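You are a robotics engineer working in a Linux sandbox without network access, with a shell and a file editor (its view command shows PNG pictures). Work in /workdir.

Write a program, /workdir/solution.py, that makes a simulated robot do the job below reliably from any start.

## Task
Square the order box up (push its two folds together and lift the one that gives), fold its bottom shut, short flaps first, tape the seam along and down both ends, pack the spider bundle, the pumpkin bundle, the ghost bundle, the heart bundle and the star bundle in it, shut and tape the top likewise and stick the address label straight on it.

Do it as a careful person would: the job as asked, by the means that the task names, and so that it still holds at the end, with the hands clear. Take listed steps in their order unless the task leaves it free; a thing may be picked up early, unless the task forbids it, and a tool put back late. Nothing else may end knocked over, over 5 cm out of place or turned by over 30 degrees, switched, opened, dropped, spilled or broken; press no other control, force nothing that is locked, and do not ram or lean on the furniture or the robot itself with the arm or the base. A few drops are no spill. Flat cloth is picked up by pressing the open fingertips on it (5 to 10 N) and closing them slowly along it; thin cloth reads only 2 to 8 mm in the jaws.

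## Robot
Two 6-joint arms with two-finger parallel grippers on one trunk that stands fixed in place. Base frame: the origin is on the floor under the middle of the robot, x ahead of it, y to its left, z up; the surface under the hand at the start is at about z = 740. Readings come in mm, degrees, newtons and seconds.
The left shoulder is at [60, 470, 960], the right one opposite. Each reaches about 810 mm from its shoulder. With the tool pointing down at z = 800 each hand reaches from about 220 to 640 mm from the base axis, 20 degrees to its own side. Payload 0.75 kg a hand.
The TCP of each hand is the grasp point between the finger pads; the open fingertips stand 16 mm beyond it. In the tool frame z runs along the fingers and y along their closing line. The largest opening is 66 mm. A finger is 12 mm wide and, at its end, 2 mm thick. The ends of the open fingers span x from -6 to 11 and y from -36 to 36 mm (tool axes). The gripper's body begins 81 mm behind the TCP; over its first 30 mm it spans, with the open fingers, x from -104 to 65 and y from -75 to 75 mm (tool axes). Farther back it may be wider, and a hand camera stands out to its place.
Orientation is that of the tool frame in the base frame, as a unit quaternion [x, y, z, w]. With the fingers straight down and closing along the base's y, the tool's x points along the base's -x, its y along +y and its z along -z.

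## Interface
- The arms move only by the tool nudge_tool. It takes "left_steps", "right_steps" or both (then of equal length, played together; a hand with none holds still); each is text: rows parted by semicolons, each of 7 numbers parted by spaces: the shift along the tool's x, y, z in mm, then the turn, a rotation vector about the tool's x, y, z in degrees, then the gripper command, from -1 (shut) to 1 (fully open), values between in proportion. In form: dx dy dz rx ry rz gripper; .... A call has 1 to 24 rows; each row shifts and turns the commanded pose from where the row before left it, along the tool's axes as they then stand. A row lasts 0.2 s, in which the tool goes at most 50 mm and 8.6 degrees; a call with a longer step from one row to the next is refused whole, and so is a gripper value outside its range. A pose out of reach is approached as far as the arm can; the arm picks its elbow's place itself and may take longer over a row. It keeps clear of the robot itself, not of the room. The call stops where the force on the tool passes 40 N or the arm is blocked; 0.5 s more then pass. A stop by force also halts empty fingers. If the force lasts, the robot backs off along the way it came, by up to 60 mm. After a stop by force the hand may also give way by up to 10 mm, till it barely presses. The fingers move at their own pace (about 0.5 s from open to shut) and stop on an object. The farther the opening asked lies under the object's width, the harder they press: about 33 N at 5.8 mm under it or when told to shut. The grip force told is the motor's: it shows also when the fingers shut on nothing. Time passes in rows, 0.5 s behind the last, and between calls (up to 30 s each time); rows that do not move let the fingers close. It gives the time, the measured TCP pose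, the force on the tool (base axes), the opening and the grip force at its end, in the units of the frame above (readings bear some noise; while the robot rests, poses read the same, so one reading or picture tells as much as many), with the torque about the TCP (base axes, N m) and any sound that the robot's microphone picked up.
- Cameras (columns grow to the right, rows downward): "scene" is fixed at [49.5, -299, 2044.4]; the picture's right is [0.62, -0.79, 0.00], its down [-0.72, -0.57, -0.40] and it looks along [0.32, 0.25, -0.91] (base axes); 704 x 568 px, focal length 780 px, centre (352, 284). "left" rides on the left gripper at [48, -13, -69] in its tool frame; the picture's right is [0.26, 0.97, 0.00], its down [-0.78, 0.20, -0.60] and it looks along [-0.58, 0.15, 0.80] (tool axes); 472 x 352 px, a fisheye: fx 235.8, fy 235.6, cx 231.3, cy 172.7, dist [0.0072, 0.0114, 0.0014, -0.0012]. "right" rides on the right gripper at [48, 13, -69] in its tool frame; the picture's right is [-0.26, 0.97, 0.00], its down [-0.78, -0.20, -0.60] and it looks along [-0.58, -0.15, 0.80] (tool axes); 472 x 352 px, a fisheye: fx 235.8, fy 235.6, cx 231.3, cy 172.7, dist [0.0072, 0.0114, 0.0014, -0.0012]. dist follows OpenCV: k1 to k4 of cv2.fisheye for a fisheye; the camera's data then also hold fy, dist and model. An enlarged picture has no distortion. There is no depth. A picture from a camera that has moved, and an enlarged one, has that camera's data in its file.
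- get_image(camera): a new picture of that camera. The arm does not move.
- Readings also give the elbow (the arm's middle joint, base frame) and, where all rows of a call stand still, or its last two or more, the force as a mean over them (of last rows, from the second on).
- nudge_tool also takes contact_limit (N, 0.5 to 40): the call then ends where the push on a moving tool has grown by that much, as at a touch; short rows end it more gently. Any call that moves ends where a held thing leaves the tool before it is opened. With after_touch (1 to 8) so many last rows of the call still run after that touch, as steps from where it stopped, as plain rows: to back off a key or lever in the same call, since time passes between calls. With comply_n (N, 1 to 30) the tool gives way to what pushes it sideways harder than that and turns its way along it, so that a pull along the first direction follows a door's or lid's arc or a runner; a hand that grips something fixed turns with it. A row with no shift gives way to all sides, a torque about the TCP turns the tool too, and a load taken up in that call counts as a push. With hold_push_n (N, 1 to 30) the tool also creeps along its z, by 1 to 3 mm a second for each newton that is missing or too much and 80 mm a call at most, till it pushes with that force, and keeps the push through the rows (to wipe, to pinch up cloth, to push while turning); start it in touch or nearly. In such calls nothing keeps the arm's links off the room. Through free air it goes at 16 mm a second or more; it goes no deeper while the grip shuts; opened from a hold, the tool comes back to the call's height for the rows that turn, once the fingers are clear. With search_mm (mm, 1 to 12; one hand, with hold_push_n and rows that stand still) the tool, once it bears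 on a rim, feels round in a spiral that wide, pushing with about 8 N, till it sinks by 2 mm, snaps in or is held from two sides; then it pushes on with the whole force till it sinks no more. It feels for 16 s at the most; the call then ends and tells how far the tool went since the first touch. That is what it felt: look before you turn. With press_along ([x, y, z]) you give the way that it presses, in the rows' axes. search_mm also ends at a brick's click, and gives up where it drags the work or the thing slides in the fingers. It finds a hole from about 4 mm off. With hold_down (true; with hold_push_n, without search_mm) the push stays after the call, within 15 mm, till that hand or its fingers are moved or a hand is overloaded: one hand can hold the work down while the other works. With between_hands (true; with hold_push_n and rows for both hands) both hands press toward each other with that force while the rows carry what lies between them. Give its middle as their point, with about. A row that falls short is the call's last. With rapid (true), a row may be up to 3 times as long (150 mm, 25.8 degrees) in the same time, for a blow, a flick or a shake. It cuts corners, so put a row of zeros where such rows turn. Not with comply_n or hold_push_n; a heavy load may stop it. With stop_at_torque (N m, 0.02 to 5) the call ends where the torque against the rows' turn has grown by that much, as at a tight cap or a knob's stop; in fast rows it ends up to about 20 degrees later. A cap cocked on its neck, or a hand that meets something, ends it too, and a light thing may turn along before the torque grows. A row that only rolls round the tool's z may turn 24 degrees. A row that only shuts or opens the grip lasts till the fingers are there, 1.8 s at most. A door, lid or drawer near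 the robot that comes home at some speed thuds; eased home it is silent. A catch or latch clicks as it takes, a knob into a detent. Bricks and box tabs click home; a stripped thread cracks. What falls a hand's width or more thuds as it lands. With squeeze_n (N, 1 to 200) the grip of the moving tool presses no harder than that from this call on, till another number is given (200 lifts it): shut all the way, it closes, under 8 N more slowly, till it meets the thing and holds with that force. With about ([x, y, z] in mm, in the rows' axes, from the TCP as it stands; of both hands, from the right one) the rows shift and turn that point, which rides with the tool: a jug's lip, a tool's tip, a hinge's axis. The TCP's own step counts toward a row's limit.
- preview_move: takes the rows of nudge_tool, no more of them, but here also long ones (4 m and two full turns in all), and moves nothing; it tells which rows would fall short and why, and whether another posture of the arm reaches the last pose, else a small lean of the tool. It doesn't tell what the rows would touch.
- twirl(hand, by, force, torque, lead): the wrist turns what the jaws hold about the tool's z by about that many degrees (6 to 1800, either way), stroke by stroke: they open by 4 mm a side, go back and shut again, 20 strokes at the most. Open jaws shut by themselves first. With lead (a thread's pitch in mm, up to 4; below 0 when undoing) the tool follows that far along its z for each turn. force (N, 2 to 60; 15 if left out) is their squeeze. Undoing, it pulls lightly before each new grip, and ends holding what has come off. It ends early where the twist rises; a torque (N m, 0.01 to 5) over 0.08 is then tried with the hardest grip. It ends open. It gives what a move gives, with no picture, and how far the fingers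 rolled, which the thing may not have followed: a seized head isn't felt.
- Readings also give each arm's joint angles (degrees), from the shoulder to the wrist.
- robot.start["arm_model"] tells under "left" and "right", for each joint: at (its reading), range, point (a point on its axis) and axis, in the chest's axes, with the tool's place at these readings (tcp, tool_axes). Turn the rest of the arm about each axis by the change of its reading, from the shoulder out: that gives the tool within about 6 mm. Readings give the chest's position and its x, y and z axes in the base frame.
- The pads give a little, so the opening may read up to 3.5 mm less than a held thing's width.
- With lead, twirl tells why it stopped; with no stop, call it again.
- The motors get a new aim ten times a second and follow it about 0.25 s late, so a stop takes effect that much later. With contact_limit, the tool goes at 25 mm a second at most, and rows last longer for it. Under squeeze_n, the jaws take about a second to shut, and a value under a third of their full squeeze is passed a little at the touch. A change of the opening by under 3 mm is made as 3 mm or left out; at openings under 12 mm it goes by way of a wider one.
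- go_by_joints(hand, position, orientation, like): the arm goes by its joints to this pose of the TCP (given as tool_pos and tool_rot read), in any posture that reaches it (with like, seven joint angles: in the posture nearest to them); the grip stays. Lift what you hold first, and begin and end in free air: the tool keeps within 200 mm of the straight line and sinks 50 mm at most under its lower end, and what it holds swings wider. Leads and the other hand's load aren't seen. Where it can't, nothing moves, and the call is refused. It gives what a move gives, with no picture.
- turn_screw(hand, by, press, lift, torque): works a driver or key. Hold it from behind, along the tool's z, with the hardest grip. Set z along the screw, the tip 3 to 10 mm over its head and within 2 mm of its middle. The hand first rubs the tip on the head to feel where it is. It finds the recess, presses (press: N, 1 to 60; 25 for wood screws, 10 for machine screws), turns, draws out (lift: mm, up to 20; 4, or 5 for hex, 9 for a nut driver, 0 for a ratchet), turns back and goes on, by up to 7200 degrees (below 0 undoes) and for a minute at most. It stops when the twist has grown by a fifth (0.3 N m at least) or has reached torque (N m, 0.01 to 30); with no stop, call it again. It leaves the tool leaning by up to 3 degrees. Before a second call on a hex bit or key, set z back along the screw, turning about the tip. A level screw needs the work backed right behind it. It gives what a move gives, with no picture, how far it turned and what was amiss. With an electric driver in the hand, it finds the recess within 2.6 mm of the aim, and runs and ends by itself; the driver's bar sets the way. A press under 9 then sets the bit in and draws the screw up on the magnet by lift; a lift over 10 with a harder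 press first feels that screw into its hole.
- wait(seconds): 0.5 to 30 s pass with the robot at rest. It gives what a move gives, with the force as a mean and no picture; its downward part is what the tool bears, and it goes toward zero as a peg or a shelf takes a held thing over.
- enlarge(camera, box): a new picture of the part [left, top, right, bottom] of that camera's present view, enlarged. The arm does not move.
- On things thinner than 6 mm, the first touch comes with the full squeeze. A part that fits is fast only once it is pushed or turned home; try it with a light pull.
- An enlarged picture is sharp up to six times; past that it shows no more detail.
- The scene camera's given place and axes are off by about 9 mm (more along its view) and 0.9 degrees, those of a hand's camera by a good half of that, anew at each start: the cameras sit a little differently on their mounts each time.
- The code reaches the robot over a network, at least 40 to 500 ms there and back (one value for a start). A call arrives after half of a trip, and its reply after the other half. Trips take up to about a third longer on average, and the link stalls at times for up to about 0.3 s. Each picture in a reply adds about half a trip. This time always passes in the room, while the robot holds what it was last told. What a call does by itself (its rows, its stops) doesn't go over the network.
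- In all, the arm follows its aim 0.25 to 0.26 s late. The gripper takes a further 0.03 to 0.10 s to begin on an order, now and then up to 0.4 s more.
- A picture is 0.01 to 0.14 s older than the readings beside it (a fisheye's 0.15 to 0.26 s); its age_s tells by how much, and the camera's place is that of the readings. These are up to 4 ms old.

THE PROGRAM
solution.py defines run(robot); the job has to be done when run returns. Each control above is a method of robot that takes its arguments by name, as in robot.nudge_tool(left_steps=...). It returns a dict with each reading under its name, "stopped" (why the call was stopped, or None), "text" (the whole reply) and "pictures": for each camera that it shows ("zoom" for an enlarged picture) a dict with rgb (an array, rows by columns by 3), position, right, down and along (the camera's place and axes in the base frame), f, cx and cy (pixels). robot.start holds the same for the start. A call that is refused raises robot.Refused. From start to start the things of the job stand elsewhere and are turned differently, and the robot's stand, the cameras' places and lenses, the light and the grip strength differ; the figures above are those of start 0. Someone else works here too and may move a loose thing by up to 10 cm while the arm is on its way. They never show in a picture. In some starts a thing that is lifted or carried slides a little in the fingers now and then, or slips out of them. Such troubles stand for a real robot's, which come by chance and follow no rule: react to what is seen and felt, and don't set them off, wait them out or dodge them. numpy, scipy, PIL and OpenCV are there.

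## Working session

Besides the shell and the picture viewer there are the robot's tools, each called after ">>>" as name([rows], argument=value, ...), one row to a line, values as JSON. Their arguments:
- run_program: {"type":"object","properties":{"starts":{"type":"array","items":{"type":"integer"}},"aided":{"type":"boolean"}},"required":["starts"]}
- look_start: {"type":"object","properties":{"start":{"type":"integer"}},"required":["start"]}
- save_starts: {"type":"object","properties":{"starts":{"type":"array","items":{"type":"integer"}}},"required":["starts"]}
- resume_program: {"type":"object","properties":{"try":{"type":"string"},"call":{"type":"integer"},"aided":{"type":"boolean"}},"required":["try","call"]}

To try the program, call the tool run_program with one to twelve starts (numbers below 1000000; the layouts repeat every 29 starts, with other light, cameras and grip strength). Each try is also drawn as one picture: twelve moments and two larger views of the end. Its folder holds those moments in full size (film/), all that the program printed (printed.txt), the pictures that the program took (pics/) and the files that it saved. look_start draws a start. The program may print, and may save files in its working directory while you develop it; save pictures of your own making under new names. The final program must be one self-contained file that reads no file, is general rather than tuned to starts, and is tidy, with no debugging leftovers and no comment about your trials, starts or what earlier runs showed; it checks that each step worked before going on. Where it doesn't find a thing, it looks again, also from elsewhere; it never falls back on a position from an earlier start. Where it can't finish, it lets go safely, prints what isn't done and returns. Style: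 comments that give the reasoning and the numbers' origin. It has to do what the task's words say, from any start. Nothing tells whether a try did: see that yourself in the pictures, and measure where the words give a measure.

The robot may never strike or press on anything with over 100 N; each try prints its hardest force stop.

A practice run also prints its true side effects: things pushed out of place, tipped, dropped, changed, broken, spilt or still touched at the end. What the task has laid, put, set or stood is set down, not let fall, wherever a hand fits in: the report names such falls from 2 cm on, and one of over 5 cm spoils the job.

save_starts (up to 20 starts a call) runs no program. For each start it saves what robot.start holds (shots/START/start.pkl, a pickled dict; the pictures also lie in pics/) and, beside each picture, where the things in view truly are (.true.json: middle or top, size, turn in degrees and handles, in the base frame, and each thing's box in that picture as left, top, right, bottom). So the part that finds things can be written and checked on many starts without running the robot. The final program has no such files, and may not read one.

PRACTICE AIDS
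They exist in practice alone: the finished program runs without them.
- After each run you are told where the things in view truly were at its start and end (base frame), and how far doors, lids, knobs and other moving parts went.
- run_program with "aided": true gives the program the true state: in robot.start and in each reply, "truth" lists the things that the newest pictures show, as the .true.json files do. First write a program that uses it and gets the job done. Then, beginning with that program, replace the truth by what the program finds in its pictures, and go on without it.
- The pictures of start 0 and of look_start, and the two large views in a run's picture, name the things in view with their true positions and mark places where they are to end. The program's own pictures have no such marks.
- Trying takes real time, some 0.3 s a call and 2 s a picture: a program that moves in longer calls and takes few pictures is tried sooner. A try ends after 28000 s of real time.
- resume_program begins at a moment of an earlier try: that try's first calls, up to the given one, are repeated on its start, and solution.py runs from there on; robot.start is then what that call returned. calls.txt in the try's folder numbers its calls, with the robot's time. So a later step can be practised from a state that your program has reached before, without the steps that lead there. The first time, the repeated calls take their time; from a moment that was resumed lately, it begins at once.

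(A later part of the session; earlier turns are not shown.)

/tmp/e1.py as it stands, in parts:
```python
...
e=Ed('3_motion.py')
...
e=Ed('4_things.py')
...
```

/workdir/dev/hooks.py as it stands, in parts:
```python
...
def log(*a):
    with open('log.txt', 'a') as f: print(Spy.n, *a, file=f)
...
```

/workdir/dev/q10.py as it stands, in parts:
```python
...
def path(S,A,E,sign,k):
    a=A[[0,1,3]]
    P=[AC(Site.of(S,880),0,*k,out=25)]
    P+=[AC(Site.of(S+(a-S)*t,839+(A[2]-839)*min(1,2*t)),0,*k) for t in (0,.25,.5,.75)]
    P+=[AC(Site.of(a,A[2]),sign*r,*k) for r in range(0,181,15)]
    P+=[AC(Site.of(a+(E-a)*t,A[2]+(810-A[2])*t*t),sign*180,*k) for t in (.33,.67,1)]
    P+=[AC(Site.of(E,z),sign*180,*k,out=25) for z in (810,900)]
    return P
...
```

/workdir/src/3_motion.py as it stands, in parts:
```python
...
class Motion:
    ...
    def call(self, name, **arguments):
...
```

View /workdir/runs/078_start29/film.png

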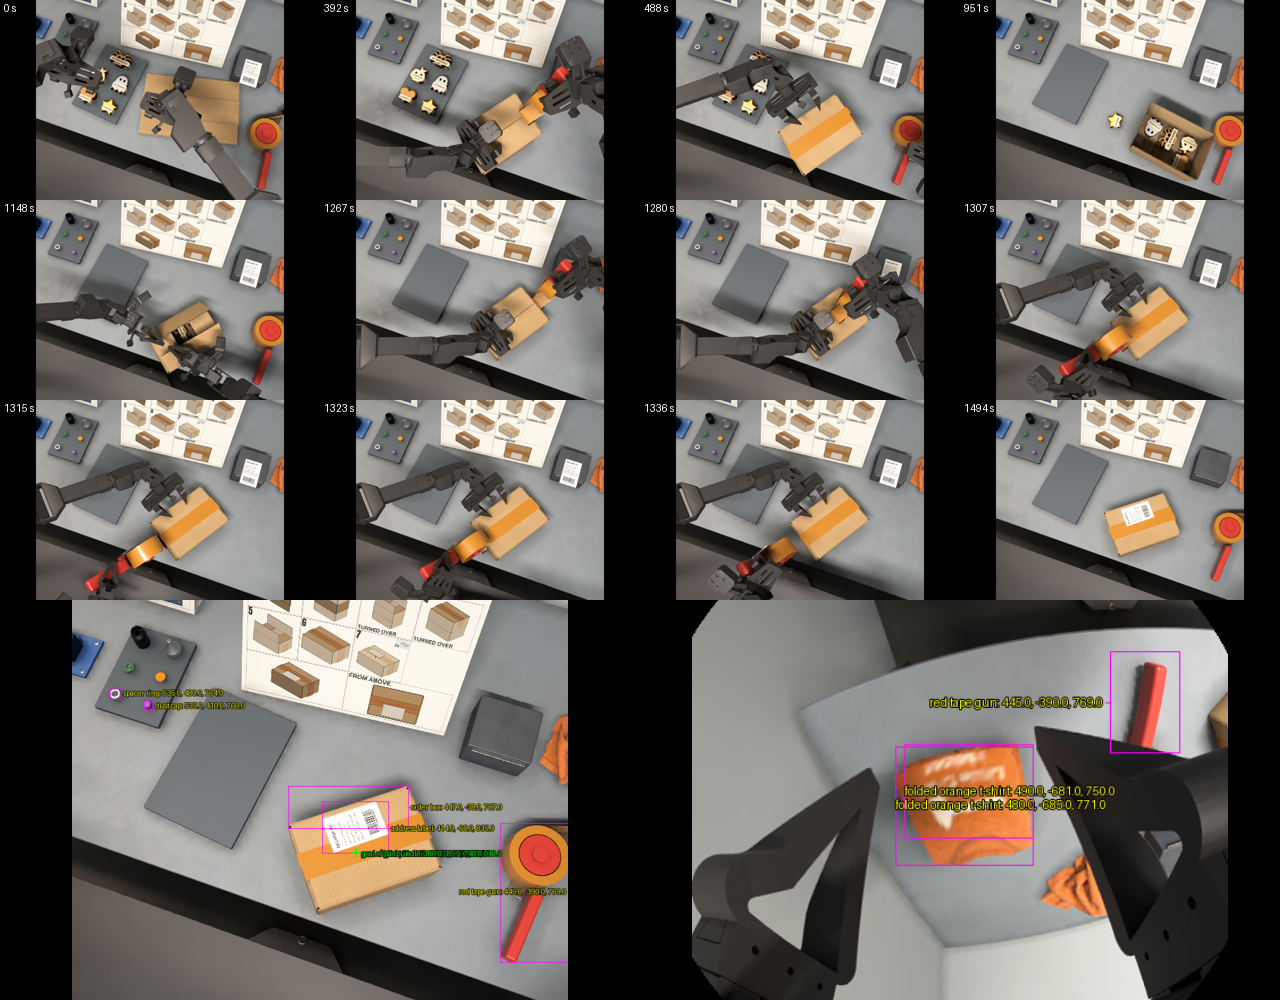

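```bash
cd /workdir && cat > lr <<'EOF'
#!/bin/sh
# lr RUN_START from to [grep -v] [width]
f=/workdir/runs/${1%%_*}_start${1##*_}/log.txt
awk "\$1>=$2 && \$1<=$3" $f | sed -e 's/_run_code\///; s/| wall \[[^]]*\] //; s/ \(bt\|ft\|lt\|rt\|bb\|fb\|lb\|rb\)=-\?[01]\b//g; s/\[ */[/g; s/  */ /g; s/np.float64//g; s/array//g; s/\(\.[0-9]\)[0-9]\{3,\}/\1/g; s/attempt\///; s/\.0\([],]\)/\1/g; s/, None//' | { [ -n "$Q" ] && cat || sed -e 's/ q \[[^]]*\]//g'; } | grep -Ev "${4:-zzzz}|heard: rip$|rip, rip| seek next| find [a-z]* \(| locate | refine " | cut -c1-${5:-170}
EOF
chmod +x lr; for s in 29 30 31 33 34 40 43 48 53; do grep -E "^[0-9]+ (refine|seen|held|stowed|how) |take_bundle/grip" runs/078_start$s/log.txt | python3 -c "
import sys,re
out=[];last=''
for l in sys.stdin:
    t=l.split()
    if t[1]=='refine': last=t[-1]
    if t[1]=='seen':
        n=[float(x) for x in re.findall(r'-?\d+\.?\d*',l)[1:]]
        if 'None (' in l.split(t[2])[1][:8] or len(n)<8: out.append('\n %s %s NONE %s'%(t[0],t[2][:2],last))
        else: out.append('\n %s %s %s e(%.0f %.0f %.0f)'%(t[0],t[2][:2],last,n[0]-n[3],n[1]-n[4],(n[2]-n[6]+180)%360-180))
    if t[1].endswith('grip'): out.append(t[2]+' '+re.search(r'err \[[^]]*\]',l)[0][4:].replace('  ',' ')+' w'+re.search(r' w (\d+)',l)[1])
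    if t[1]=='held': out.append('h%s t%s'%(t[2],t[-1][:-1]))
    if t[1]=='stowed': out.append('ST '+' '.join(t[2:]))
print($s,re.sub(r'\n (\d+ \S+ \S+ e\([^)]*\) r)',r' | \1',' '.join(out)))
"; done | cut -c1-200
```

```text
29 
 332 sp 0.70 e(0 3 -1) l [ 2.2 -1.3 0.4] w51 h51.2 t0  | 345 sp 0.32 e(2 -1 1) r [1.2 0.7 0.5] w43 h42.1 t4 ST u -2 e 29 z [743.0, 774.0] yaw 90 tilt 0 
 368 pu 0.62 e(1 2 -1) l [-1.3 0.1 -0. ] w54 h53.8 t0  | 383 pu 0.56 e(3 -1 -1) r [1.3 1.6 1.3] w54 h53.8 t1 ST u 74 e 34 z [747.0, 778.0] yaw 182 tilt 0 
 402 gh 0.64 e(2 2 -1) l [-1.4 -0.4 -1. ] w52 h52.5 t0 
 419 gh NONE 0.24  | 440 gh 0.51 e(0 -2 0) r [1.8 1.2 0.3] w52 h52.3 t1 ST u -66 e 31 z [747.0, 778.0] yaw 172 tilt 0 
 463 he 0.77 e(1 2 -1) l [ 1.5 -1.1 -0.1] w53 h53.3 t0  | 477 he 0.44 e(2 -1 -1) r [ 0.6 0.5 -0.4] w51 h51.2 t1 ST u 70 e -33 z [747.0, 778.0] yaw 274 tilt 0 
 497 st 0.61 e(0 1 1) l [ 2.2 -1.8 0.5] w51 h51.0 t1  | 511 st 0.52 e(3 -2 2) r [0.7 0.9 0.1] w0 
 535 st 0.66 e(3 -0 0) l [ 0.9 -1.3 -0.1] w50 h50.4 t1  | 548 st 0.54 e(2 -1 0) r [0.1 1.4 0.6] w51 h51.2 t1 ST u -62 e -33 z [747.0, 778.0] yaw 268 tilt 0
30 
 616 sp 0.65 e(-5 -2 0) l [-0.5 0.3 1.7] w51 h51.1 t1  | 633 sp 0.53 e(-9 -2 0) r [2.5 1.3 2. ] w43 h42.4 t2 ST u -5 e 31 z [743.0, 774.0] yaw 86 tilt 0 
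 653 pu 0.71 e(-9 -0 -2) l [ 0.6 -1. -1. ] w54 h54.0 t0  | 666 pu 0.59 e(-9 -2 0) r [2.7 2.4 0.4] w54 h53.9 t1 ST u 68 e 35 z [747.0, 778.0] yaw 179 tilt 0 
 690 gh 0.63 e(-8 -2 -2) l [ 2. -0.7 -0.2] w53 h52.6 t1  | 703 gh 0.37 e(-10 -2 0) r [ 1.1 0.2 -0.4] w48 h48.4 t1 ST u -67 e 39 z [747.0, 778.0] yaw 178 tilt 0 
 722 he 0.43 e(-10 5 0) l [ 2.4 -0.3 2. ] w48 h45.3 t14  | 737 he 0.58 e(-10 -0 1) r [ 0.7 1.9 -0.2] w52 h51.7 t1 ST u 67 e -31 z [747.0, 778.0] yaw 272 tilt 0 
 762 st 0.66 e(-7 4 0) l [ 3.2 -1.4 1.2] w36 h34.9 t4 
 790 st 0.70 e(-8 2 0) l [ 2.6 -1.3 1.6] w34 
 816 st 0.61 e(-9 2 0) l [ 2.1 -2.4 6.7] w34
31 
 324 sp 0.55 e(-1 2 -1) 
 348 sp 0.52 e(-0 1 0) l [ 3.4 -3.5 1.7] w45 h42.9 t7  | 366 sp 0.40 e(-3 2 -1) r [3.3 2.5 1.5] w42 h43.3 t22 
 389 sp 0.44 e(1 3 -1) l [-1.1 0.2 1.1] w49 h48.8 t3  | 405 sp 0.39 e(-4 1 -1) r [-0.3 1.4 0.5] w42 h42.2 t1 ST u 10 e 34 z [743.0, 778.0] yaw 265 tilt 4 
 426 pu 0.72 e(-0 2 0) l [ 3.1 -1.4 0.4] w54 h54.0 t0  | 439 pu 0.57 e(-2 1 0) r [ 0.5 1.5 -0.4] w52 h52.2 t1 ST u 70 e 38 z [747.0, 778.0] yaw 171 tilt 0 
 458 gh 0.78 e(0 3 0) l [ 1.6 -0.4 -0.4] w52 h52.5 t1  | 470 gh 0.27 e(-3 2 -1) r [1.4 2.1 0.4] w48 h48.5 t0 ST u -67 e 35 z [747.0, 778.0] yaw 173 tilt 0 
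 493 he 0.68 e(-1 1 1) l [ 1.6 -0.9 -0.6] w53 h53.3 t0  | 505 he 0.49 e(-2 2 0) r [0.2 1.7 2.4] w53 
 530 he 0.58 e(-1 3 -1) l [ 1.7 -0.6 1.2] w51 h51.4 t1  | 548 he 0.49 e(-2 3 -1) r [1. 1.3 0.2] w51 h51.4 t1 ST u 66 e -33 z [747.0, 778.0] yaw -86 tilt 0 
 569 st 0.59 e(-2 1 0) l [ 1.7 -0.7 0.2] w36 h36.3 t1  | 583 st 0.55 e(-2 2 1) r [ 0.7 -1. -2. ] w50 
 607 st 0.48 e(-0 1 0) l [ 4.1 -1.1 3.2] w51 h51.1 t1  | 627 st 0.61 e(-2 1 1) r [1.2 0.4 0.4] w36 h36.3 t1 ST u -61 e -40 z [747.0, 778.0] yaw 253 tilt 0
33 
 331 sp 0.51 e(-8 -11 1) 
 333 sp 0.61 e(-8 1 1) l [ 1.4 -1.9 1.1] w46 h43.1 t15  | 348 sp 0.35 e(-11 -0 1) r [2.2 2.7 2.9] w42 h41.6 t4 ST u -4 e 28 z [743.0, 774.0] yaw 91 tilt 0 
 367 pu 0.72 e(-8 0 0) l [-1.3 -0.3 -1. ] w54 h53.9 t1  | 380 pu 0.59 e(-10 -0 0) r [ 1.9 1.2 -0.4] w0 
 403 pu 0.57 e(-7 1 -1) l [-0.8 -0.6 -0.8] w54 h53.9 t1  | 416 pu 0.52 e(-12 -2 0) r [0.8 1.6 2.1] w54 h53.9 t1 ST u 72 e 36 z [747.0, 778.0] yaw -6 tilt 0 
 440 gh 0.75 e(-8 -1 0) l [-0.3 0.2 -1.2] w52 h52.4 t0  | 454 gh 0.33 e(-11 -2 0) r [2.9 2.4 1.5] w48 h47.6 t1 ST u -65 e 34 z [747.0, 778.0] yaw 180 tilt 0 
 475 he 0.78 e(-8 2 0) l [ 0.8 -0.8 -0.3] w46 h46.0 t0  | 488 he 0.50 e(-10 1 0) r [1.8 1.2 0.5] w45 h45.4 t1 ST u 67 e -41 z [747.0, 778.0] yaw -82 tilt 0 
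 512 st 0.68 e(-10 1 0) l [ 0.5 -1.5 -0.5] w50 h49.7 t1  | 526 st 0.57 e(-10 -1 1) r [1.2 2. 0.6] w35 h35.1 t1 ST u -57 e -43 z [747.0, 778.0] yaw 253 tilt 0
34 
 333 sp 0.61 e(-4 2 0) l [ 1.5 -0.8 -0.5] w46 h45.3 t6  | 347 sp 0.51 e(-8 -1 1) r [0.5 1.8 1. ] w43 h41.6 t5 ST u -4 e 32 z [743.0, 774.0] yaw 91 tilt 0 
 368 pu 0.66 e(-5 -0 -1) l [-1.7 0.7 -0.9] w54 h53.8 t0  | 382 pu 0.63 e(-6 -2 -1) r [1.7 1. 0. ] w54 h53.8 t1 ST u 68 e 36 z [747.0, 778.0] yaw 182 tilt 0 
 406 gh 0.71 e(-3 0 0) l [ 0.4 -0.5 1.5] w52 h52.4 t1  | 421 gh 0.52 e(-8 -2 0) r [1.3 0.6 0.9] w48 h48.1 t1 
 487 he 0.76 e(-3 2 2) l [ 2.2 -1.6 -0.3] w46 h45.5 t1  | 501 he 0.61 e(-8 -1 -1) r [1.5 1.4 3.3] w45 h45.1 t2  | 558 he 0.60 e(-7 -2 -1) r [1.7 0.1 0.7] w46 h45.5 t2 ST u 61 e -40 z [747.0, 778.0] ya
 585 st 0.60 e(-6 -0 0) l [-0.4 1.3 -0.7] w51 h50.8 t1  | 604 st 0.64 e(-8 -2 -1) r [0.6 2. 0.3] w50 h49.9 t1
40 
 344 sp 0.63 e(-1 5 0) 
 346 sp 0.66 e(-2 5 0) l [-0.7 0.2 -1.7] w46 h45.6 t8  | 360 sp 0.50 e(-2 4 0) r [1.8 2.3 2.6] w42 h41.9 t4 ST u -3 e 31 z [743.0, 774.0] yaw 88 tilt 0 
 381 pu 0.57 e(-1 4 0) l [ 2.  0.7 -0.2] w54 h53.9 t3  | 396 pu 0.60 e(1 6 0) r [ 1.4 2.5 -0.1] w54 h53.9 t2 ST u 69 e 35 z [747.0, 778.0] yaw 181 tilt 0 
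 414 gh 0.65 e(-2 4 0) l [-0.1 0.7 -2.2] w53 h52.7 t0  | 428 gh 0.31 e(-2 5 2) r [1. 1.9 0.3] w48 h48.4 t1 ST u -67 e 37 z [747.0, 778.0] yaw 174 tilt 0 
 449 he 0.76 e(-2 4 0) l [ 0.6 0.8 -1. ] w54 h53.6 t1  | 463 he 0.59 e(-2 6 0) r [1.5 3.5 0.6] w51 h51.1 t1 ST u 69 e -35 z [747.0, 778.0] yaw 274 tilt 0 
 485 st 0.61 e(-2 3 0) l [ 2.6 -2.1 -0. ] w50 h49.9 t0  | 499 st 0.63 e(-0 4 0) r [ 1.4 0.5 -1.2] w50 h50.2 t1
43 
 363 sp 0.66 e(4 -4 -1) l [ 1.4 -1.4 1.2] w46 h42.9 t20  | 383 sp 0.46 e(-2 -4 0) r [-0.7 -1.1 -1.7] w44 h42.2 t12 
 429 sp 0.56 e(-0 -4 1)
48 
 476 sp 0.57 e(-4 -3 0) l [ 1. -0.4 -0.4] w52 h52.1 t1  | 491 sp 0.50 e(-5 -4 1) r [-0.3 2.2 0.3] w44 h42.6 t7 ST u -3 e 29 z [743.0, 774.0] yaw 88 tilt 0 
 511 pu 0.73 e(-3 -5 -1) l [ 0.  0.5 -2.2] w54 h54.0 t0  | 525 pu 0.58 e(-4 -3 -1) r [2.7 1.2 2.1] w54 h54.0 t1 ST u 68 e 30 z [747.0, 778.0] yaw 181 tilt 0 
 547 gh 0.76 e(-3 -5 0) l [-0.7 -1. -0.1] w53 h52.6 t1  | 561 gh 0.31 e(-7 -4 0) r [1.5 2.5 0.9] w48 h48.4 t1 ST u -66 e 34 z [747.0, 778.0] yaw 180 tilt 0 
 583 he 0.74 e(-2 -2 0) l [ 1.2 -1.3 -0.7] w54 h53.8 t1  | 595 he 0.56 e(-5 -3 0) r [1. 2.3 0.8] w54 h53.2 t1 ST u 70 e -36 z [747.0, 778.0] yaw 273 tilt 0 
 617 st 0.68 e(-4 -2 -1) l [ 0.9 -1.7 0.2] w35 h35.3 t1  | 631 st 0.56 e(-8 -5 -1) r [ 1.9 3.4 -0.1] w50 h50.1 t1 ST u -64 e -33 z [747.0, 778.0] yaw 265 tilt 0
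53 
 366 sp 0.63 e(1 3 0) l [ 1.6 -1.4 1.6] w51 h45.0 t8  | 381 sp 0.55 e(-1 1 1) r [2.6 4.2 1.6] w42 h42.1 t2 ST u -9 e 27 z [743.0, 778.0] yaw 91 tilt 4 
 399 pu 0.72 e(-0 2 1) l [ 0.1 -0.1 -0.2] w54 h54.0 t1  | 413 pu 0.67 e(0 -0 1) r [1.1 1.6 0.4] w51 h51.1 t1 ST u 62 e 38 z [747.0, 778.0] yaw 176 tilt 0 
 433 gh 0.77 e(1 2 0) l [-1.6 0.2 0.7] w53 h52.6 t0  | 448 gh 0.59 e(-2 0 -1) r [ 0.7 -0.5 -0.4] w48 h47.5 t1 ST u -70 e 36 z [747.0, 778.0] yaw 182 tilt 0 
 473 he 0.77 e(1 3 2) l [ 2.1 -3.7 0.2] w52 h51.5 t1  | 485 he 0.66 e(-2 2 0) r [0.7 2.2 0.9] w45 h45.4 t1 ST u 58 e -42 z [747.0, 778.0] yaw 277 tilt 0 
 504 st 0.68 e(1 3 2) l [ 0.2 -1.6 -0.4] w50 h49.7 t0  | 517 st 0.70 e(-1 0 0) r [1.2 2.6 1. ] w37 h36.7 t0 ST u -64 e -41 z [747.0, 778.0] yaw 249 tilt 0
```

```bash
cd /workdir && Q=1 ./lr 078_34 426 462 "settle|again/back" 190; echo; ./lr 078_34 505 514 "settle" 200;  echo; Q=1 ./lr 078_43 383 421 "settle" 190
```

```text
426 stow/approach r [402 -113 971] err [-0.2 -0.4 1.7] F [3 4 0] w 48 q [50 8 100 -12 42 73]
428 fit r+s ok 29 0.72 s2 [343.1 -222.6 -90.7] shear 91 [1. -0. 1. 1.] | true front [439. -178. 787.] yaw -100.0 tilt 90 b=93 lb=90 l=87
429 stow/approach r [378 -164 971] err [-0.6 -2.7 2. ] F [2 5 0] w 48 q [44 -3 113 -3 36 54]
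431 fit r+s ok 54 0.76 s0 [336.3 -219. -87.3] shear 91 [1. -0. 1. 1.] | true front [439. -178. 787.] yaw -100.0 tilt 90 b=93 l=87 r=87
432 stow r [367 -156 941] err [-1.1 -0.5 2.1] F [1 0 2] w 48 q [46 -1 117 -1 30 52]
434 stow r [368 -153 851] err [-0.2 2.8 1.5] F [1 0 4] w 48 q [46 10 124 -7 13 58]
436 lean right 4 [368. -155. 794.]
437 stow r [371 -150 800] err [2.3 4.9 5.7] F [-4 -5 8] w 48 q [47 19 123 -22 9 74]
437 lean right 4 [368. -155. 783.]
437 lean right 5 [368. -155. 779.]
438 stow r [371 -145 794] err [2.9 10. 14.9] F [-7 -5 18] w 48 q [47 20 122 -26 9 78]
438 the ghost bundle does not go in; trying again ['attempt', 'stow']
445 find_box/park l [270 661 1004] err [0.2 0.5 4.5] F [2 3 0] w 66 q [-42 -14 113 0 79 -42]
447 find_box/park r [265 -663 1002] err [-4.7 -2.8 2.2] F [3 -4 0] w 48 q [-44 -14 113 3 80 -42]
450 find_box/look_from l [276 -2 956] err [-0.8 5.3 -8.6] F [1 1 2] w 66 q [51 13 117 100 37 0]
451 fit s+l ok 253 0.83 s7 [347.1 -163.9 -100. ] shear 91 [-1. -1. 2. 1.] | true front [429. -177. 787.] yaw -101.0 tilt 90 bb=90 b=93 fb=90 lb=90 l=87
451 found [347.1 -163.9 -100. ] {'lying': False, 'shear': (91.2), 'flaps': ([-1.4, -0.8, 2.2, 1.1]), 'far_flaps': 90}
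454 !! right hand out of reach, approached as far as the arm can: row 10 (row 10: the arm would meet the other arm; short by 17.0 mm and 3.0 degrees)
454 lay_down r [222 139 914] err [-79.2 98.6 81.2] F [-11 25 12] w 44 q [80 39 61 -18 52 83]
458 STOP stopped in row 5 (left hand): the force on the tool passed its limit at 40 N (the readings are from after the stop) (hand on the other arm); the comma
458 lay_down r [226 149 889] err [0. 0. 0.] F [1 6 0] w 44 q [80 43 60 -20 50 85]
458 stopped in row 5 (left hand): the force on the tool passed its limit at 40 N (the readings are from after the stop) (hand on the other arm); the commanded pose is now the measured one; t
461 !! heard: thud
461 STOP stopped in row 6 (right hand): the held thing left the tool; the commanded pose is now the measured one

507 take_bundle/grip r [304 40 761] err [1.5 1.4 3.3] F [-1 0 2] w 45
508 stow/take_bundle r [302 34 822] err [-0.7 -3.7 -5.9] F [2 2 -3] w 45
508 held 45.1 ([312, 35, 816], 17, 2)
510 stow/approach r [300 -220 973] err [-0.7 -0.5 3.9] F [1 1 2] w 45
512 fit r+s BAD 49 0.27 s3 [347. -165.4 -100.6] shear 92 [7. -4. 2. 1.] | true front [429. -177. 787.] yaw -101.0 tilt 90 b=93 rb=90 r=87
512 the box does not look as it should; trying again ['attempt', 'stow', 'approach']
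513 again/back_off r [299 -220 973] err [-1.3 0.2 -0.4] F [4 3 0] w 45
514 again/back_off r [301 -219 978] err [0.5 1.3 0.2] F [1 0 -3] w 45

383 seen spider [356.7 6.5 -24. ] ([359, 10, 755], -24, 0)
384 stow/take_bundle r [350 8 791] err [0.3 -1.2 1.1] F [1 1 2] w 66 q [68 53 57 -25 71 100]
385 stow/take_bundle r [362 3 755] err [-1. -0.6 -2.6] F [0 0 1] w 66 q [67 57 58 -26 67 101]
386 take_bundle/grip r [362 3 756] err [-0.7 -1.1 -1.7] F [-4 -6 4] w 44 q [67 57 57 -26 68 101]
387 stow/take_bundle r [363 4 820] err [-0.3 0.2 -8. ] F [0 -1 -3] w 42 q [67 52 54 -25 75 97]
387 held 42.2 ([360, 16, 821], -21, 12)
388 stow/approach r [430 -193 966] err [1.5 1.2 6.5] F [4 4 -1] w 42 q [47 12 93 -23 62 68]
390 fit r+s BAD 150 0.55 s0 [394.5 -187.1 -102.4] shear 92 [0. -2. 0. 7.] | true front [472. -195. 787.] yaw -102.0 tilt 90 b=93 fb=90 lt=-10 l=87 r=87
390 the box does not look as it should; trying again ['attempt', 'stow', 'approach']
391 again/back_off r [432 -193 970] err [1.4 0.6 3.8] F [0 -1 -3] w 42 q [47 12 93 -23 63 67]
392 again/back_off r [431 -192 973] err [0.6 1.3 1.4] F [0 1 -3] w 42 q [47 12 92 -23 63 67]
393 again/back_off r [431 -192 974] err [0.7 1.5 2.1] F [0 1 -3] w 42 q [47 12 92 -23 63 67]
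394 again/back_off l [343 283 959] err [0.8 1.1 2.3] F [0 0 -3] w 66 q [35 -2 109 -4 74 -54]
395 again/back_off l [341 283 984] err [-1.1 1.1 2.1] F [0 0 -3] w 66 q [35 -3 105 -4 79 -54]
396 again/back_off l [341 282 985] err [-1.1 0.7 2.6] F [0 0 -2] w 66 q [35 -3 105 -4 79 -54]
397 find_box/park l [270 657 1002] err [-0.1 -2.9 2.4] F [3 2 1] w 66 q [-41 -15 114 -3 83 -40]
398 find_box/park r [272 -664 1009] err [1.6 -4.2 8.9] F [0 0 2] w 42 q [-41 -14 112 0 80 -42]
400 find_box/look_from l [336 28 960] err [1.6 3.3 -4.9] F [-3 3 1] w 66 q [41 17 111 87 48 5]
401 fit s+l ok 318 0.86 s3 [396.9 -182.1 -102.6] shear 92 [1. -3. 3. -6.] | true front [472. -195. 787.] yaw -102.0 tilt 90 bb=90 b=93 lb=90 lt=-10 l=87
401 found [396.9 -182.1 -102.6] {'lying': False, 'shear': (91.9), 'flaps': ([0.7, -3. , 2.8, -6.1]), 'far_flaps': 90}
401 the right hand finds no free way; trying again ['attempt', 'lay_down', 'to']
402 again/back_off r [272 -665 1009] err [0.7 -1.3 1.5] F [-1 1 -2] w 41 q [-41 -14 112 0 80 -42]
403 again/back_off r [272 -666 1013] err [0.8 -1.8 1.1] F [0 0 -4] w 41 q [-41 -14 111 0 81 -42]
404 again/back_off r [272 -666 1014] err [0.9 -2.2 1.5] F [0 0 -2] w 41 q [-41 -14 111 0 81 -42]
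405 again/back_off l [338 28 960] err [0.1 0.9 -1.3] F [-2 1 1] w 66 q [41 17 110 87 48 5]
406 again/back_off l [340 45 972] err [0.9 -0.4 -2.3] F [4 -4 -2] w 66 q [39 14 112 85 50 7]
407 again/back_off l [339 45 972] err [0.7 -0.1 -2.5] F [4 -3 -2] w 66 q [39 14 112 85 50 7]
408 find_box/park l [269 657 998] err [-0.6 -3.2 -1.6] F [3 1 -1] w 66 q [-41 -14 114 -3 82 -41]
409 find_box/park r [272 -659 998] err [1.9 0.8 -2.2] F [0 -1 1] w 41 q [-41 -14 114 0 78 -40]
411 find_box/look_from l [343 31 962] err [5.6 1.5 -2.7] F [-4 3 0] w 66 q [40 17 110 88 50 4]
412 fit s+l ok 276 0.87 s1 [397.2 -183.3 -102.5] shear 93 [3. -3. 3. -7.] | true front [472. -195. 787.] yaw -102.0 tilt 90 bb=90 b=93 lb=90 lt=-10 l=87
412 found [397.2 -183.3 -102.5] {'lying': False, 'shear': (92.5), 'flaps': ([2.9, -2.6, 2.7, -7. ]), 'far_flaps': 90}
412 margin 12
414 lay_down r [352 11 862] err [-11.1 7.1 28.8] F [-11 -8 24] w 41 q [68 46 58 -25 74 97]
418 !! right hand out of reach, approached as far as the arm can: row 1 (row 1: the arm would meet the other arm; short by 7.0 mm and 1.0 degrees)
418 lay_down r [354 14 856] err [-8.7 10.3 83.2] F [-10 -2 27] w 41 q [68 47 56 -25 74 97]
419 !! right hand out of reach, approached as far as the arm can: row 1 (row 1: the arm would meet the other arm; short by 3.0 mm and 0.0 degrees)
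419 lay_down r [354 14 856] err [-8.9 10.2 97.9] F [-10 -4 24] w 41 q [68 47 56 -25 75 97]
420 !! right hand out of reach, approached as far as the arm can: row 1 (row 1: the arm can't take that pose from this posture; short by 0.0 mm and 5.0 degrees)
420 lay_down/grip r [353 8 860] err [-9.7 4.8 101.6] F [-8 -20 8] w 62 q [68 47 56 -25 76 97]
421 lay_down r [347 -7 887] err [0. 0. 0.] F [-7 -10 -10] w 64 q [68 42 60 -24 78 92]
```

```bash
cd /workdir && grep "place choose_stand" runs/078_start*/log.txt | sed -e 's/runs.078_start//; s/log.txt//; s/place choose_stand//' | tr '\n' ' ' | sed 's/  */ /g'; echo; Q=1 ./lr 078_36 146 163 "settle|again/back" 190; echo;  Q=1 ./lr 078_37 140 152 "settle|again/back" 190; echo; Q=1 ./lr 078_29 149 162 "settle|again/back" 190; sed -n '/^class Fit/,/^def fit_outline/p' src/2_vision.py
```

```text
29/:31 [ 350. -110. -35.] room 18 ease 19 29/:567 [ 350. -110. -42.] room 18 ease 15 30/:31 [ 390. -110. -42.] room 15 ease 15 31/:31 [ 350. -110. -35.] room 18 ease 19 31/:650 [ 350. -110. -42.] room 18 ease 18 33/:31 [ 350. -110. -35.] room 22 ease 19 33/:545 [ 350. -110. -42.] room 22 ease 17 34/:32 [ 350. -110. -35.] room 31 ease 19 36/:32 [ 340. -150. -49.] room 14 ease 12 37/:34 [ 330. -160. -49.] room 9 ease 6 38/:33 [ 340. -150. -49.] room 13 ease 11 40/:31 [ 350. -110. -35.] room 31 ease 17 43/:31 [ 390. -120. -49.] room 12 ease 17 48/:31 [ 350. -110. -35.] room 24 ease 18 48/:649 [ 360. -110. -42.] room 29 ease 15 53/:34 [ 350. -110. -35.] room 24 ease 19 53/:537 [ 350. -110. -42.] room 20 ease 15 
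147 fit l+r+s ok 277 0.88 s2 [325.1 -132.6 -51.9] shear 87 [1. 83. -0. 83.] | true front [266. -177. 861.] yaw -52.0 tilt 90 bt=2 b=93 lb=85 l=87 rb=83 r=87
148 fold_long_flaps r [325 -131 963] err [-2.5 -0.5 -0.3] F [1 0 2] w 33 q [52 14 86 2 78 11]
152 fold_long_flaps r [328 -133 908] err [0.6 -1.7 3.4] F [0 1 2] w 33 q [51 17 93 2 68 11]
153 fold_long_flaps/grip r [328 -132 906] err [0.6 -1.4 2. ] F [0 0 2] w 60 q [51 17 93 2 67 11]
154 fold_long_flaps r [329 -132 892] err [1.4 -0.8 3.3] F [-1 1 3] w 59 q [51 18 95 2 65 11]
155 peek front [267. -177. 861.] yaw -52.0 tilt 90 bt=2 b=92 lb=92 l=88 rb=92 r=88
156 fold_long_flaps/start l [323 -35 1003] err [2.2 0.4 3.1] F [1 0 1] w 0 q [42 28 93 94 65 -27]
157 fold_long_flaps/start l [280 -66 968] err [-0.5 0.6 -0.4] F [1 -1 8] w 0 q [49 29 95 94 56 -28]
158 peek front [266. -177. 862.] yaw -52.0 tilt 90 bb=42 bt=2 b=92 lb=94 l=88 rb=94 r=88
159 fold_long_flaps/grip r [328 -132 889] err [0.9 -1.6 0.2] F [0 0 1] w 34 q [51 19 95 2 65 11]
160 fold_long_flaps r [318 -137 1004] err [0.7 2.1 0.2] F [1 0 -3] w 34 q [52 11 83 2 84 13]
162 fold_long_flaps r [242 -118 1031] err [0.4 -2.4 5.9] F [2 3 -2] w 0 q [65 -20 151 -171 31 -99]
163 fold_long_flaps/start r [244 -115 998] err [2.7 0.7 -1.3] F [0 0 2] w 0 q [65 -13 152 -171 37 -98]
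163 the right hand cannot turn on to [252. -108. 988.]; trying again ['attempt', 'fold_long_flaps', 'start']

140 fold_long_flaps/approach l [311 -41 1038] err [-1.1 1.3 -2.1] F [4 -5 -1] w 0 q [44 24 91 92 62 -24]
141 fold_long_flaps/approach r [319 -137 989] err [0.3 0.8 0.3] F [-4 -4 -2] w 33 q [52 12 85 2 81 12]
144 fit l+r+s ok 295 0.83 s2 [315.1 -138.6 -52.1] shear 87 [-1. 82. -1. 87.] | true front [257. -183. 861.] yaw -53.0 tilt 90 b=93 lb=86 l=87 rb=83 r=87
145 fold_long_flaps r [318 -137 963] err [0.5 -0.7 -0.4] F [1 0 2] w 33 q [52 13 88 2 77 12]
146 fold_long_flaps r [317 -137 905] err [-0.6 -0.1 0.2] F [1 1 2] w 33 q [52 16 96 3 67 11]
147 fold_long_flaps/grip r [316 -137 903] err [-1. -0.4 -1. ] F [0 -1 1] w 60 q [52 16 96 3 67 11]
148 fold_long_flaps r [317 -136 889] err [-0.9 0.3 0.5] F [2 1 3] w 59 q [52 17 97 3 64 11]
149 peek front [257. -183. 861.] yaw -53.0 tilt 90 b=92 lb=97 l=88 rb=91 r=88
150 fold_long_flaps/start l [311 -41 1005] err [-0. 0.3 4.9] F [0 -1 2] w 0 q [44 27 94 96 63 -31]
151 fold_long_flaps/start l [283 -65 978] err [12. 7.1 9.6] F [-1 18 16] w 0 q [49 28 95 97 55 -33]
152 peek front [259. -186. 861.] yaw -52.0 tilt 90 bb=27 b=92 lb=98 l=88 rb=93 r=88
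152 a long flap jams; trying again ['attempt', 'fold_long_flaps', 'start']

151 fit l+r+s ok 293 0.64 s2 [338.5 -97.5 -37.3] shear 87 [-2. 82. -1. 80.] | true front [286. -156. 861.] yaw -38.0 tilt 90 bt=2 b=93 lb=85 l=87 rb=83 r=87
152 fold_long_flaps r [340 -96 965] err [0.1 -0.7 1.1] F [1 2 2] w 33 q [53 23 73 0 86 -4]
153 fold_long_flaps r [340 -96 904] err [-0.3 -0.7 0. ] F [1 1 2] w 33 q [53 25 81 0 75 -4]
154 fold_long_flaps/grip r [340 -96 903] err [-0.5 -1.3 -1.7] F [-1 -1 1] w 60 q [53 25 81 0 75 -4]
155 fold_long_flaps r [340 -96 890] err [-0.4 -1.1 1.2] F [1 1 3] w 59 q [53 26 83 0 72 -4]
156 peek front [286. -156. 861.] yaw -38.0 tilt 90 bt=2 b=93 lb=94 l=87 rb=92 r=87
157 fold_long_flaps/start l [310 -3 1000] err [0.5 1.5 0.8] F [0 0 2] w 0 q [44 16 113 110 53 -43]
158 fold_long_flaps/start l [277 -44 968] err [-2. 0.8 -0.6] F [-4 2 14] w 0 q [53 20 111 113 44 -42]
159 peek front [288. -155. 861.] yaw -38.0 tilt 90 bb=43 bt=3 b=92 lb=96 l=88 rb=94 r=88
160 fold_long_flaps/grip r [339 -96 885] err [-1.2 -1.2 -3.7] F [1 2 1] w 33 q [53 26 83 0 72 -4]
161 fold_long_flaps r [331 -104 1000] err [-1.3 1.4 -3.4] F [0 -1 -3] w 33 q [54 20 71 0 91 -4]
162 fold_long_flaps r [254 -106 1027] err [0.7 -3.9 2.2] F [3 3 -1] w 0 q [47 -12 144 131 43 -61]
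class Fit(NamedTuple):
    x: np.ndarray
    covariance: np.ndarray
    points: int         # outline points in sight
    share: float        # the part of them that lies on an edge in the picture
    surprise: float     # how far the result is from the prior, as a squared Mahalanobis distance

    @property
    def good(self):
        return self.points > 25 and self.share > 0.6 and self.surprise < 60


def fit_outline(views, solids_at, eyes_at, likeness, prior, covariance, start=None, reaches=(20, 13, 8, 5, 3, 3)):
```

```bash
cd /workdir && Q=1 ./lr 078_37 163 186 "settle|again/back|find_box" 190 | tail -18; echo;  Q=1 ./lr 078_36 176 193 "settle|again/back|find_box" 190 | tail -14; for s in 30 31 33 34 38 40 43 48 53; do grep -A1 "fold_long_flaps/start l" runs/078_start$s/log.txt | grep -v "^--" | sed -e 's/\[ */[/g; s/  */ /g; s/fold_long_flaps.start//; s/ \(bt\|ft\|lt\|rt\|bb\|fb\|lb\|rb\)=-\?[01]\b//g' | sed -n '2,3p;5,6p' | paste - - | sed "s/^/$s/; s/ q \[[^]]*\]//; s/tilt 90//" | cut -c1-190; done
```

```text
168 fold_long_flaps/approach l [318 -47 1036] err [2.5 0.8 -3.4] F [1 -1 1] w 0 q [44 24 92 95 59 -25]
169 fold_long_flaps/approach r [325 -143 989] err [-1.7 0.5 0.1] F [-3 -5 -1] w 33 q [50 12 85 3 81 7]
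172 fit l+r+s ok 246 0.63 s3 [324.3 -145.9 -49. ] shear 89 [-1. 82. 14. 83.] | true front [270. -196. 861.] yaw -49.0 tilt 90 bb=15 b=91 lb=83 l=89 rb=83 r=89
173 fold_long_flaps r [326 -143 963] err [-0.8 0.8 -0.4] F [0 0 2] w 33 q [50 13 89 3 77 7]
174 fold_long_flaps r [326 -144 904] err [-0.2 -0.2 0. ] F [1 0 2] w 33 q [50 16 96 2 67 7]
175 fold_long_flaps/grip r [326 -145 902] err [-0.5 -0.9 -2.3] F [1 1 2] w 60 q [50 16 96 2 67 7]
176 fold_long_flaps r [327 -144 888] err [0.2 -0.2 0. ] F [1 1 2] w 59 q [50 17 97 3 64 6]
177 peek front [270. -194. 861.] yaw -49.0 tilt 90 bb=15 b=91 lb=94 l=89 rb=93 r=89
178 fold_long_flaps/start l [315 -49 1000] err [0.1 -0.3 -0. ] F [1 -2 2] w 0 q [44 28 94 99 60 -32]
179 fold_long_flaps/start l [289 -75 963] err [12.1 7.4 -5.6] F [2 10 9] w 0 q [50 29 95 99 50 -32]
180 peek front [272. -198. 861.] yaw -47.0 tilt 90 bb=44 b=92 lb=97 l=88 rb=95 r=88
181 fold_long_flaps/grip r [325 -146 884] err [-1.6 -2. -4.7] F [-2 0 1] w 33 q [50 18 97 3 64 6]
182 fold_long_flaps r [317 -152 1002] err [0.1 0.3 -1.9] F [1 0 -4] w 33 q [50 10 86 3 83 8]
183 fold_long_flaps r [240 -134 1033] err [-0.2 -0.5 7.9] F [3 5 0] w 0 q [56 -23 153 165 30 -80]
184 fold_long_flaps/start r [241 -133 998] err [1.1 -0. -1.2] F [0 0 2] w 0 q [56 -16 156 169 38 -84]
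185 fold_long_flaps/start r [277 -103 949] err [-3.6 -4.9 -16.1] F [-1 2 7] w 0 q [53 -2 147 164 36 -81]
186 peek front [294. -215. 864.] yaw -37.0 tilt 89 bb=39 b=89 fb=60 ft=6 lb=87 l=91 rb=88
186 a long flap jams; trying again ['attempt', 'fold_long_flaps', 'start']

178 fit s+l+r ok 496 0.66 s9 [319.5 -134.3 -54.8] shear 88 [42. 85. 23. 89.] | true front [259. -177. 861.] yaw -55.0 tilt 90 bb=22 b=92 lb=85 l=88 rb=88 r=88
178 found [320.8 -133.9 -54.2] {'lying': False, 'shear': (87.4), 'flaps': ([0.8, 80.6, 22. , 86.1]), 'far_flaps': 0.0}
179 fold_long_flaps/approach l [321 -38 1039] err [1.1 -1.5 -0.9] F [1 0 1] w 0 q [42 27 87 89 67 -19]
180 fold_long_flaps/approach r [318 -128 988] err [-4.8 4.3 -0.6] F [-3 -4 -1] w 33 q [53 13 83 2 82 15]
183 fit l+r+s ok 281 0.86 s2 [320.5 -134.3 -54.5] shear 88 [1. 83. 22. 86.] | true front [259. -177. 861.] yaw -55.0 tilt 90 bb=22 b=92 lb=85 l=88 rb=88 r=88
184 fold_long_flaps r [322 -133 961] err [-0.8 -0.1 -2.4] F [0 1 2] w 33 q [52 14 87 2 77 14]
187 fold_long_flaps r [323 -133 907] err [0.3 -0.4 2.4] F [1 0 2] w 33 q [52 17 94 2 67 15]
188 fold_long_flaps/grip r [324 -134 905] err [1. -1.4 0.4] F [-2 -1 0] w 60 q [52 17 94 1 67 15]
189 fold_long_flaps r [325 -133 892] err [1.8 -0.5 3.6] F [0 0 4] w 60 q [52 18 95 2 65 15]
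190 peek front [259. -177. 861.] yaw -55.0 tilt 90 bb=22 b=92 lb=91 l=88 rb=92 r=88
191 fold_long_flaps/start l [319 -36 1001] err [-1.1 0.3 1.1] F [1 -1 0] w 0 q [42 30 90 92 67 -25]
192 fold_long_flaps/start l [302 -53 962] err [22.6 13.5 -6.2] F [5 15 6] w 0 q [46 30 93 91 58 -26]
193 peek front [262. -186. 861.] yaw -51.0 tilt 90 bb=39 b=93 lb=93 l=87 rb=93 r=87
193 a long flap jams; trying again ['attempt', 'fold_long_flaps', 'start']
30151  l [329 -34 971] err [0.6 3. 2.9] F [-1 0 8] w 0	152 peek front [337. -149. 862.] yaw -43.0  bb=39 bt=2 b=92 lb=94 l=88 rb=95 r=88
31152  l [281 -50 964] err [0.1 1.7 -3.8] F [-4 7 16] w 0	153 peek front [299. -162. 861.] yaw -36.0  bb=45 bt=5 b=91 lb=96 l=89 rb=96 r=89
31700  l [294 -52 895] err [-1.8 -0.5 -0.4] F [-5 7 11] w 0	701 peek front [401. -52. 787.] yaw -42.0  bb=90 b=92 fb=90 ft=40 lb=90 lt=91 rt=91
33153  l [274 -48 966] err [-0.7 1.3 -2.6] F [-5 7 16] w 0	154 peek front [299. -160. 861.] yaw -36.0  bb=44 bt=3 b=92 lb=97 l=88 rb=95 r=88
33597  l [290 -47 896] err [0.3 0.7 -0.2] F [-3 5 10] w 0	598 peek front [403. -46. 787.] yaw -43.0  bb=90 b=92 fb=90 ft=41 lt=91 rb=90 rt=91
34154  l [266 -48 969] err [-0.5 1.2 0.3] F [-4 8 18] w 0	155 peek front [292. -159. 861.] yaw -34.0  bb=42 bt=3 b=92 lb=94 l=88 rb=94 r=88
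38166  l [287 -72 970] err [-0.8 -0.4 2.1] F [-2 0 9] w 0	167 peek front [272. -186. 862.] yaw -52.0  bb=39 b=92 lb=95 l=88 rb=93 r=88
40151  l [272 -57 968] err [0.4 1.9 -0.5] F [-4 6 15] w 0	152 peek front [291. -172. 862.] yaw -34.0  bb=43 bt=4 b=91 lb=94 l=89 rb=94 r=89
43152  l [330 -49 970] err [-1.8 -1.1 1.8] F [-3 2 9] w 0	153 peek front [318. -157. 861.] yaw -50.0  bb=40 b=92 lb=96 l=88 rb=93 r=88
48160  l [276 -41 967] err [-1.6 -0. -1.3] F [-4 2 13] w 0	161 peek front [295. -148. 861.] yaw -39.0  bb=43 bt=4 b=92 lb=96 l=88 rb=93 r=88
48699  l [300 -55 895] err [-1. 0.6 -0.7] F [-5 8 12] w 0	700 peek front [413. -52. 787.] yaw -43.0  bb=90 b=92 fb=90 ft=41 lb=90 lt=90 rb=90 rt=89
53164  l [275 -45 966] err [-1.4 1.5 -2.7] F [-5 7 15] w 0	165 peek front [288. -157. 861.] yaw -39.0  bb=46 b=91 lb=97 l=89 rb=95 r=89
53589  l [295 -55 896] err [-2.9 -0.3 0.5] F [-4 6 13] w 0	590 peek front [402. -56. 787.] yaw -43.0  bb=90 b=92 fb=90 ft=41 lb=90 lt=92 rb=90 rt=92
```

```bash
cd /workdir && cat > pc <<'EOF'
#!/usr/bin/env python3
# pc RUN_START call...: paths of the pictures taken at these calls
import sys,glob,os
r,s=sys.argv[1].split('_'); d=f'/workdir/runs/{r}_start{s}'
pc=[int(c[0]) for c in map(str.split,open(d+'/calls.txt')) if c[3] in ('get_image','enlarge')]
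pngs=sorted((f for f in glob.glob(d+'/pics/*.png') if not os.path.basename(f).startswith('000_')),key=lambda f:int(os.path.basename(f).split('_')[0]))
m=dict(zip(pc,pngs)); print(*[m[min(m,key=lambda k:abs(k-int(a)))] for a in sys.argv[2:]])
EOF
chmod +x pc; python3 - <<'EOF'
import subprocess,cv2,numpy as np
fs=subprocess.getoutput('./pc 078_37 152 186; ./pc 078_36 158 193').split(); print(fs)
ims=[cv2.resize(cv2.imread(f)[190:420,230:500],None,fx=2.5,fy=2.5,interpolation=cv2.INTER_CUBIC) for f in fs]
cv2.imwrite('v/a.png',np.vstack([np.hstack(ims[:2]),np.hstack(ims[2:])]))
EOF
```

```text
['/workdir/runs/078_start37/pics/178_scene.png', '/workdir/runs/078_start37/pics/214_scene.png', '/workdir/runs/078_start36/pics/184_scene.png', '/workdir/runs/078_start36/pics/222_scene.png']
```

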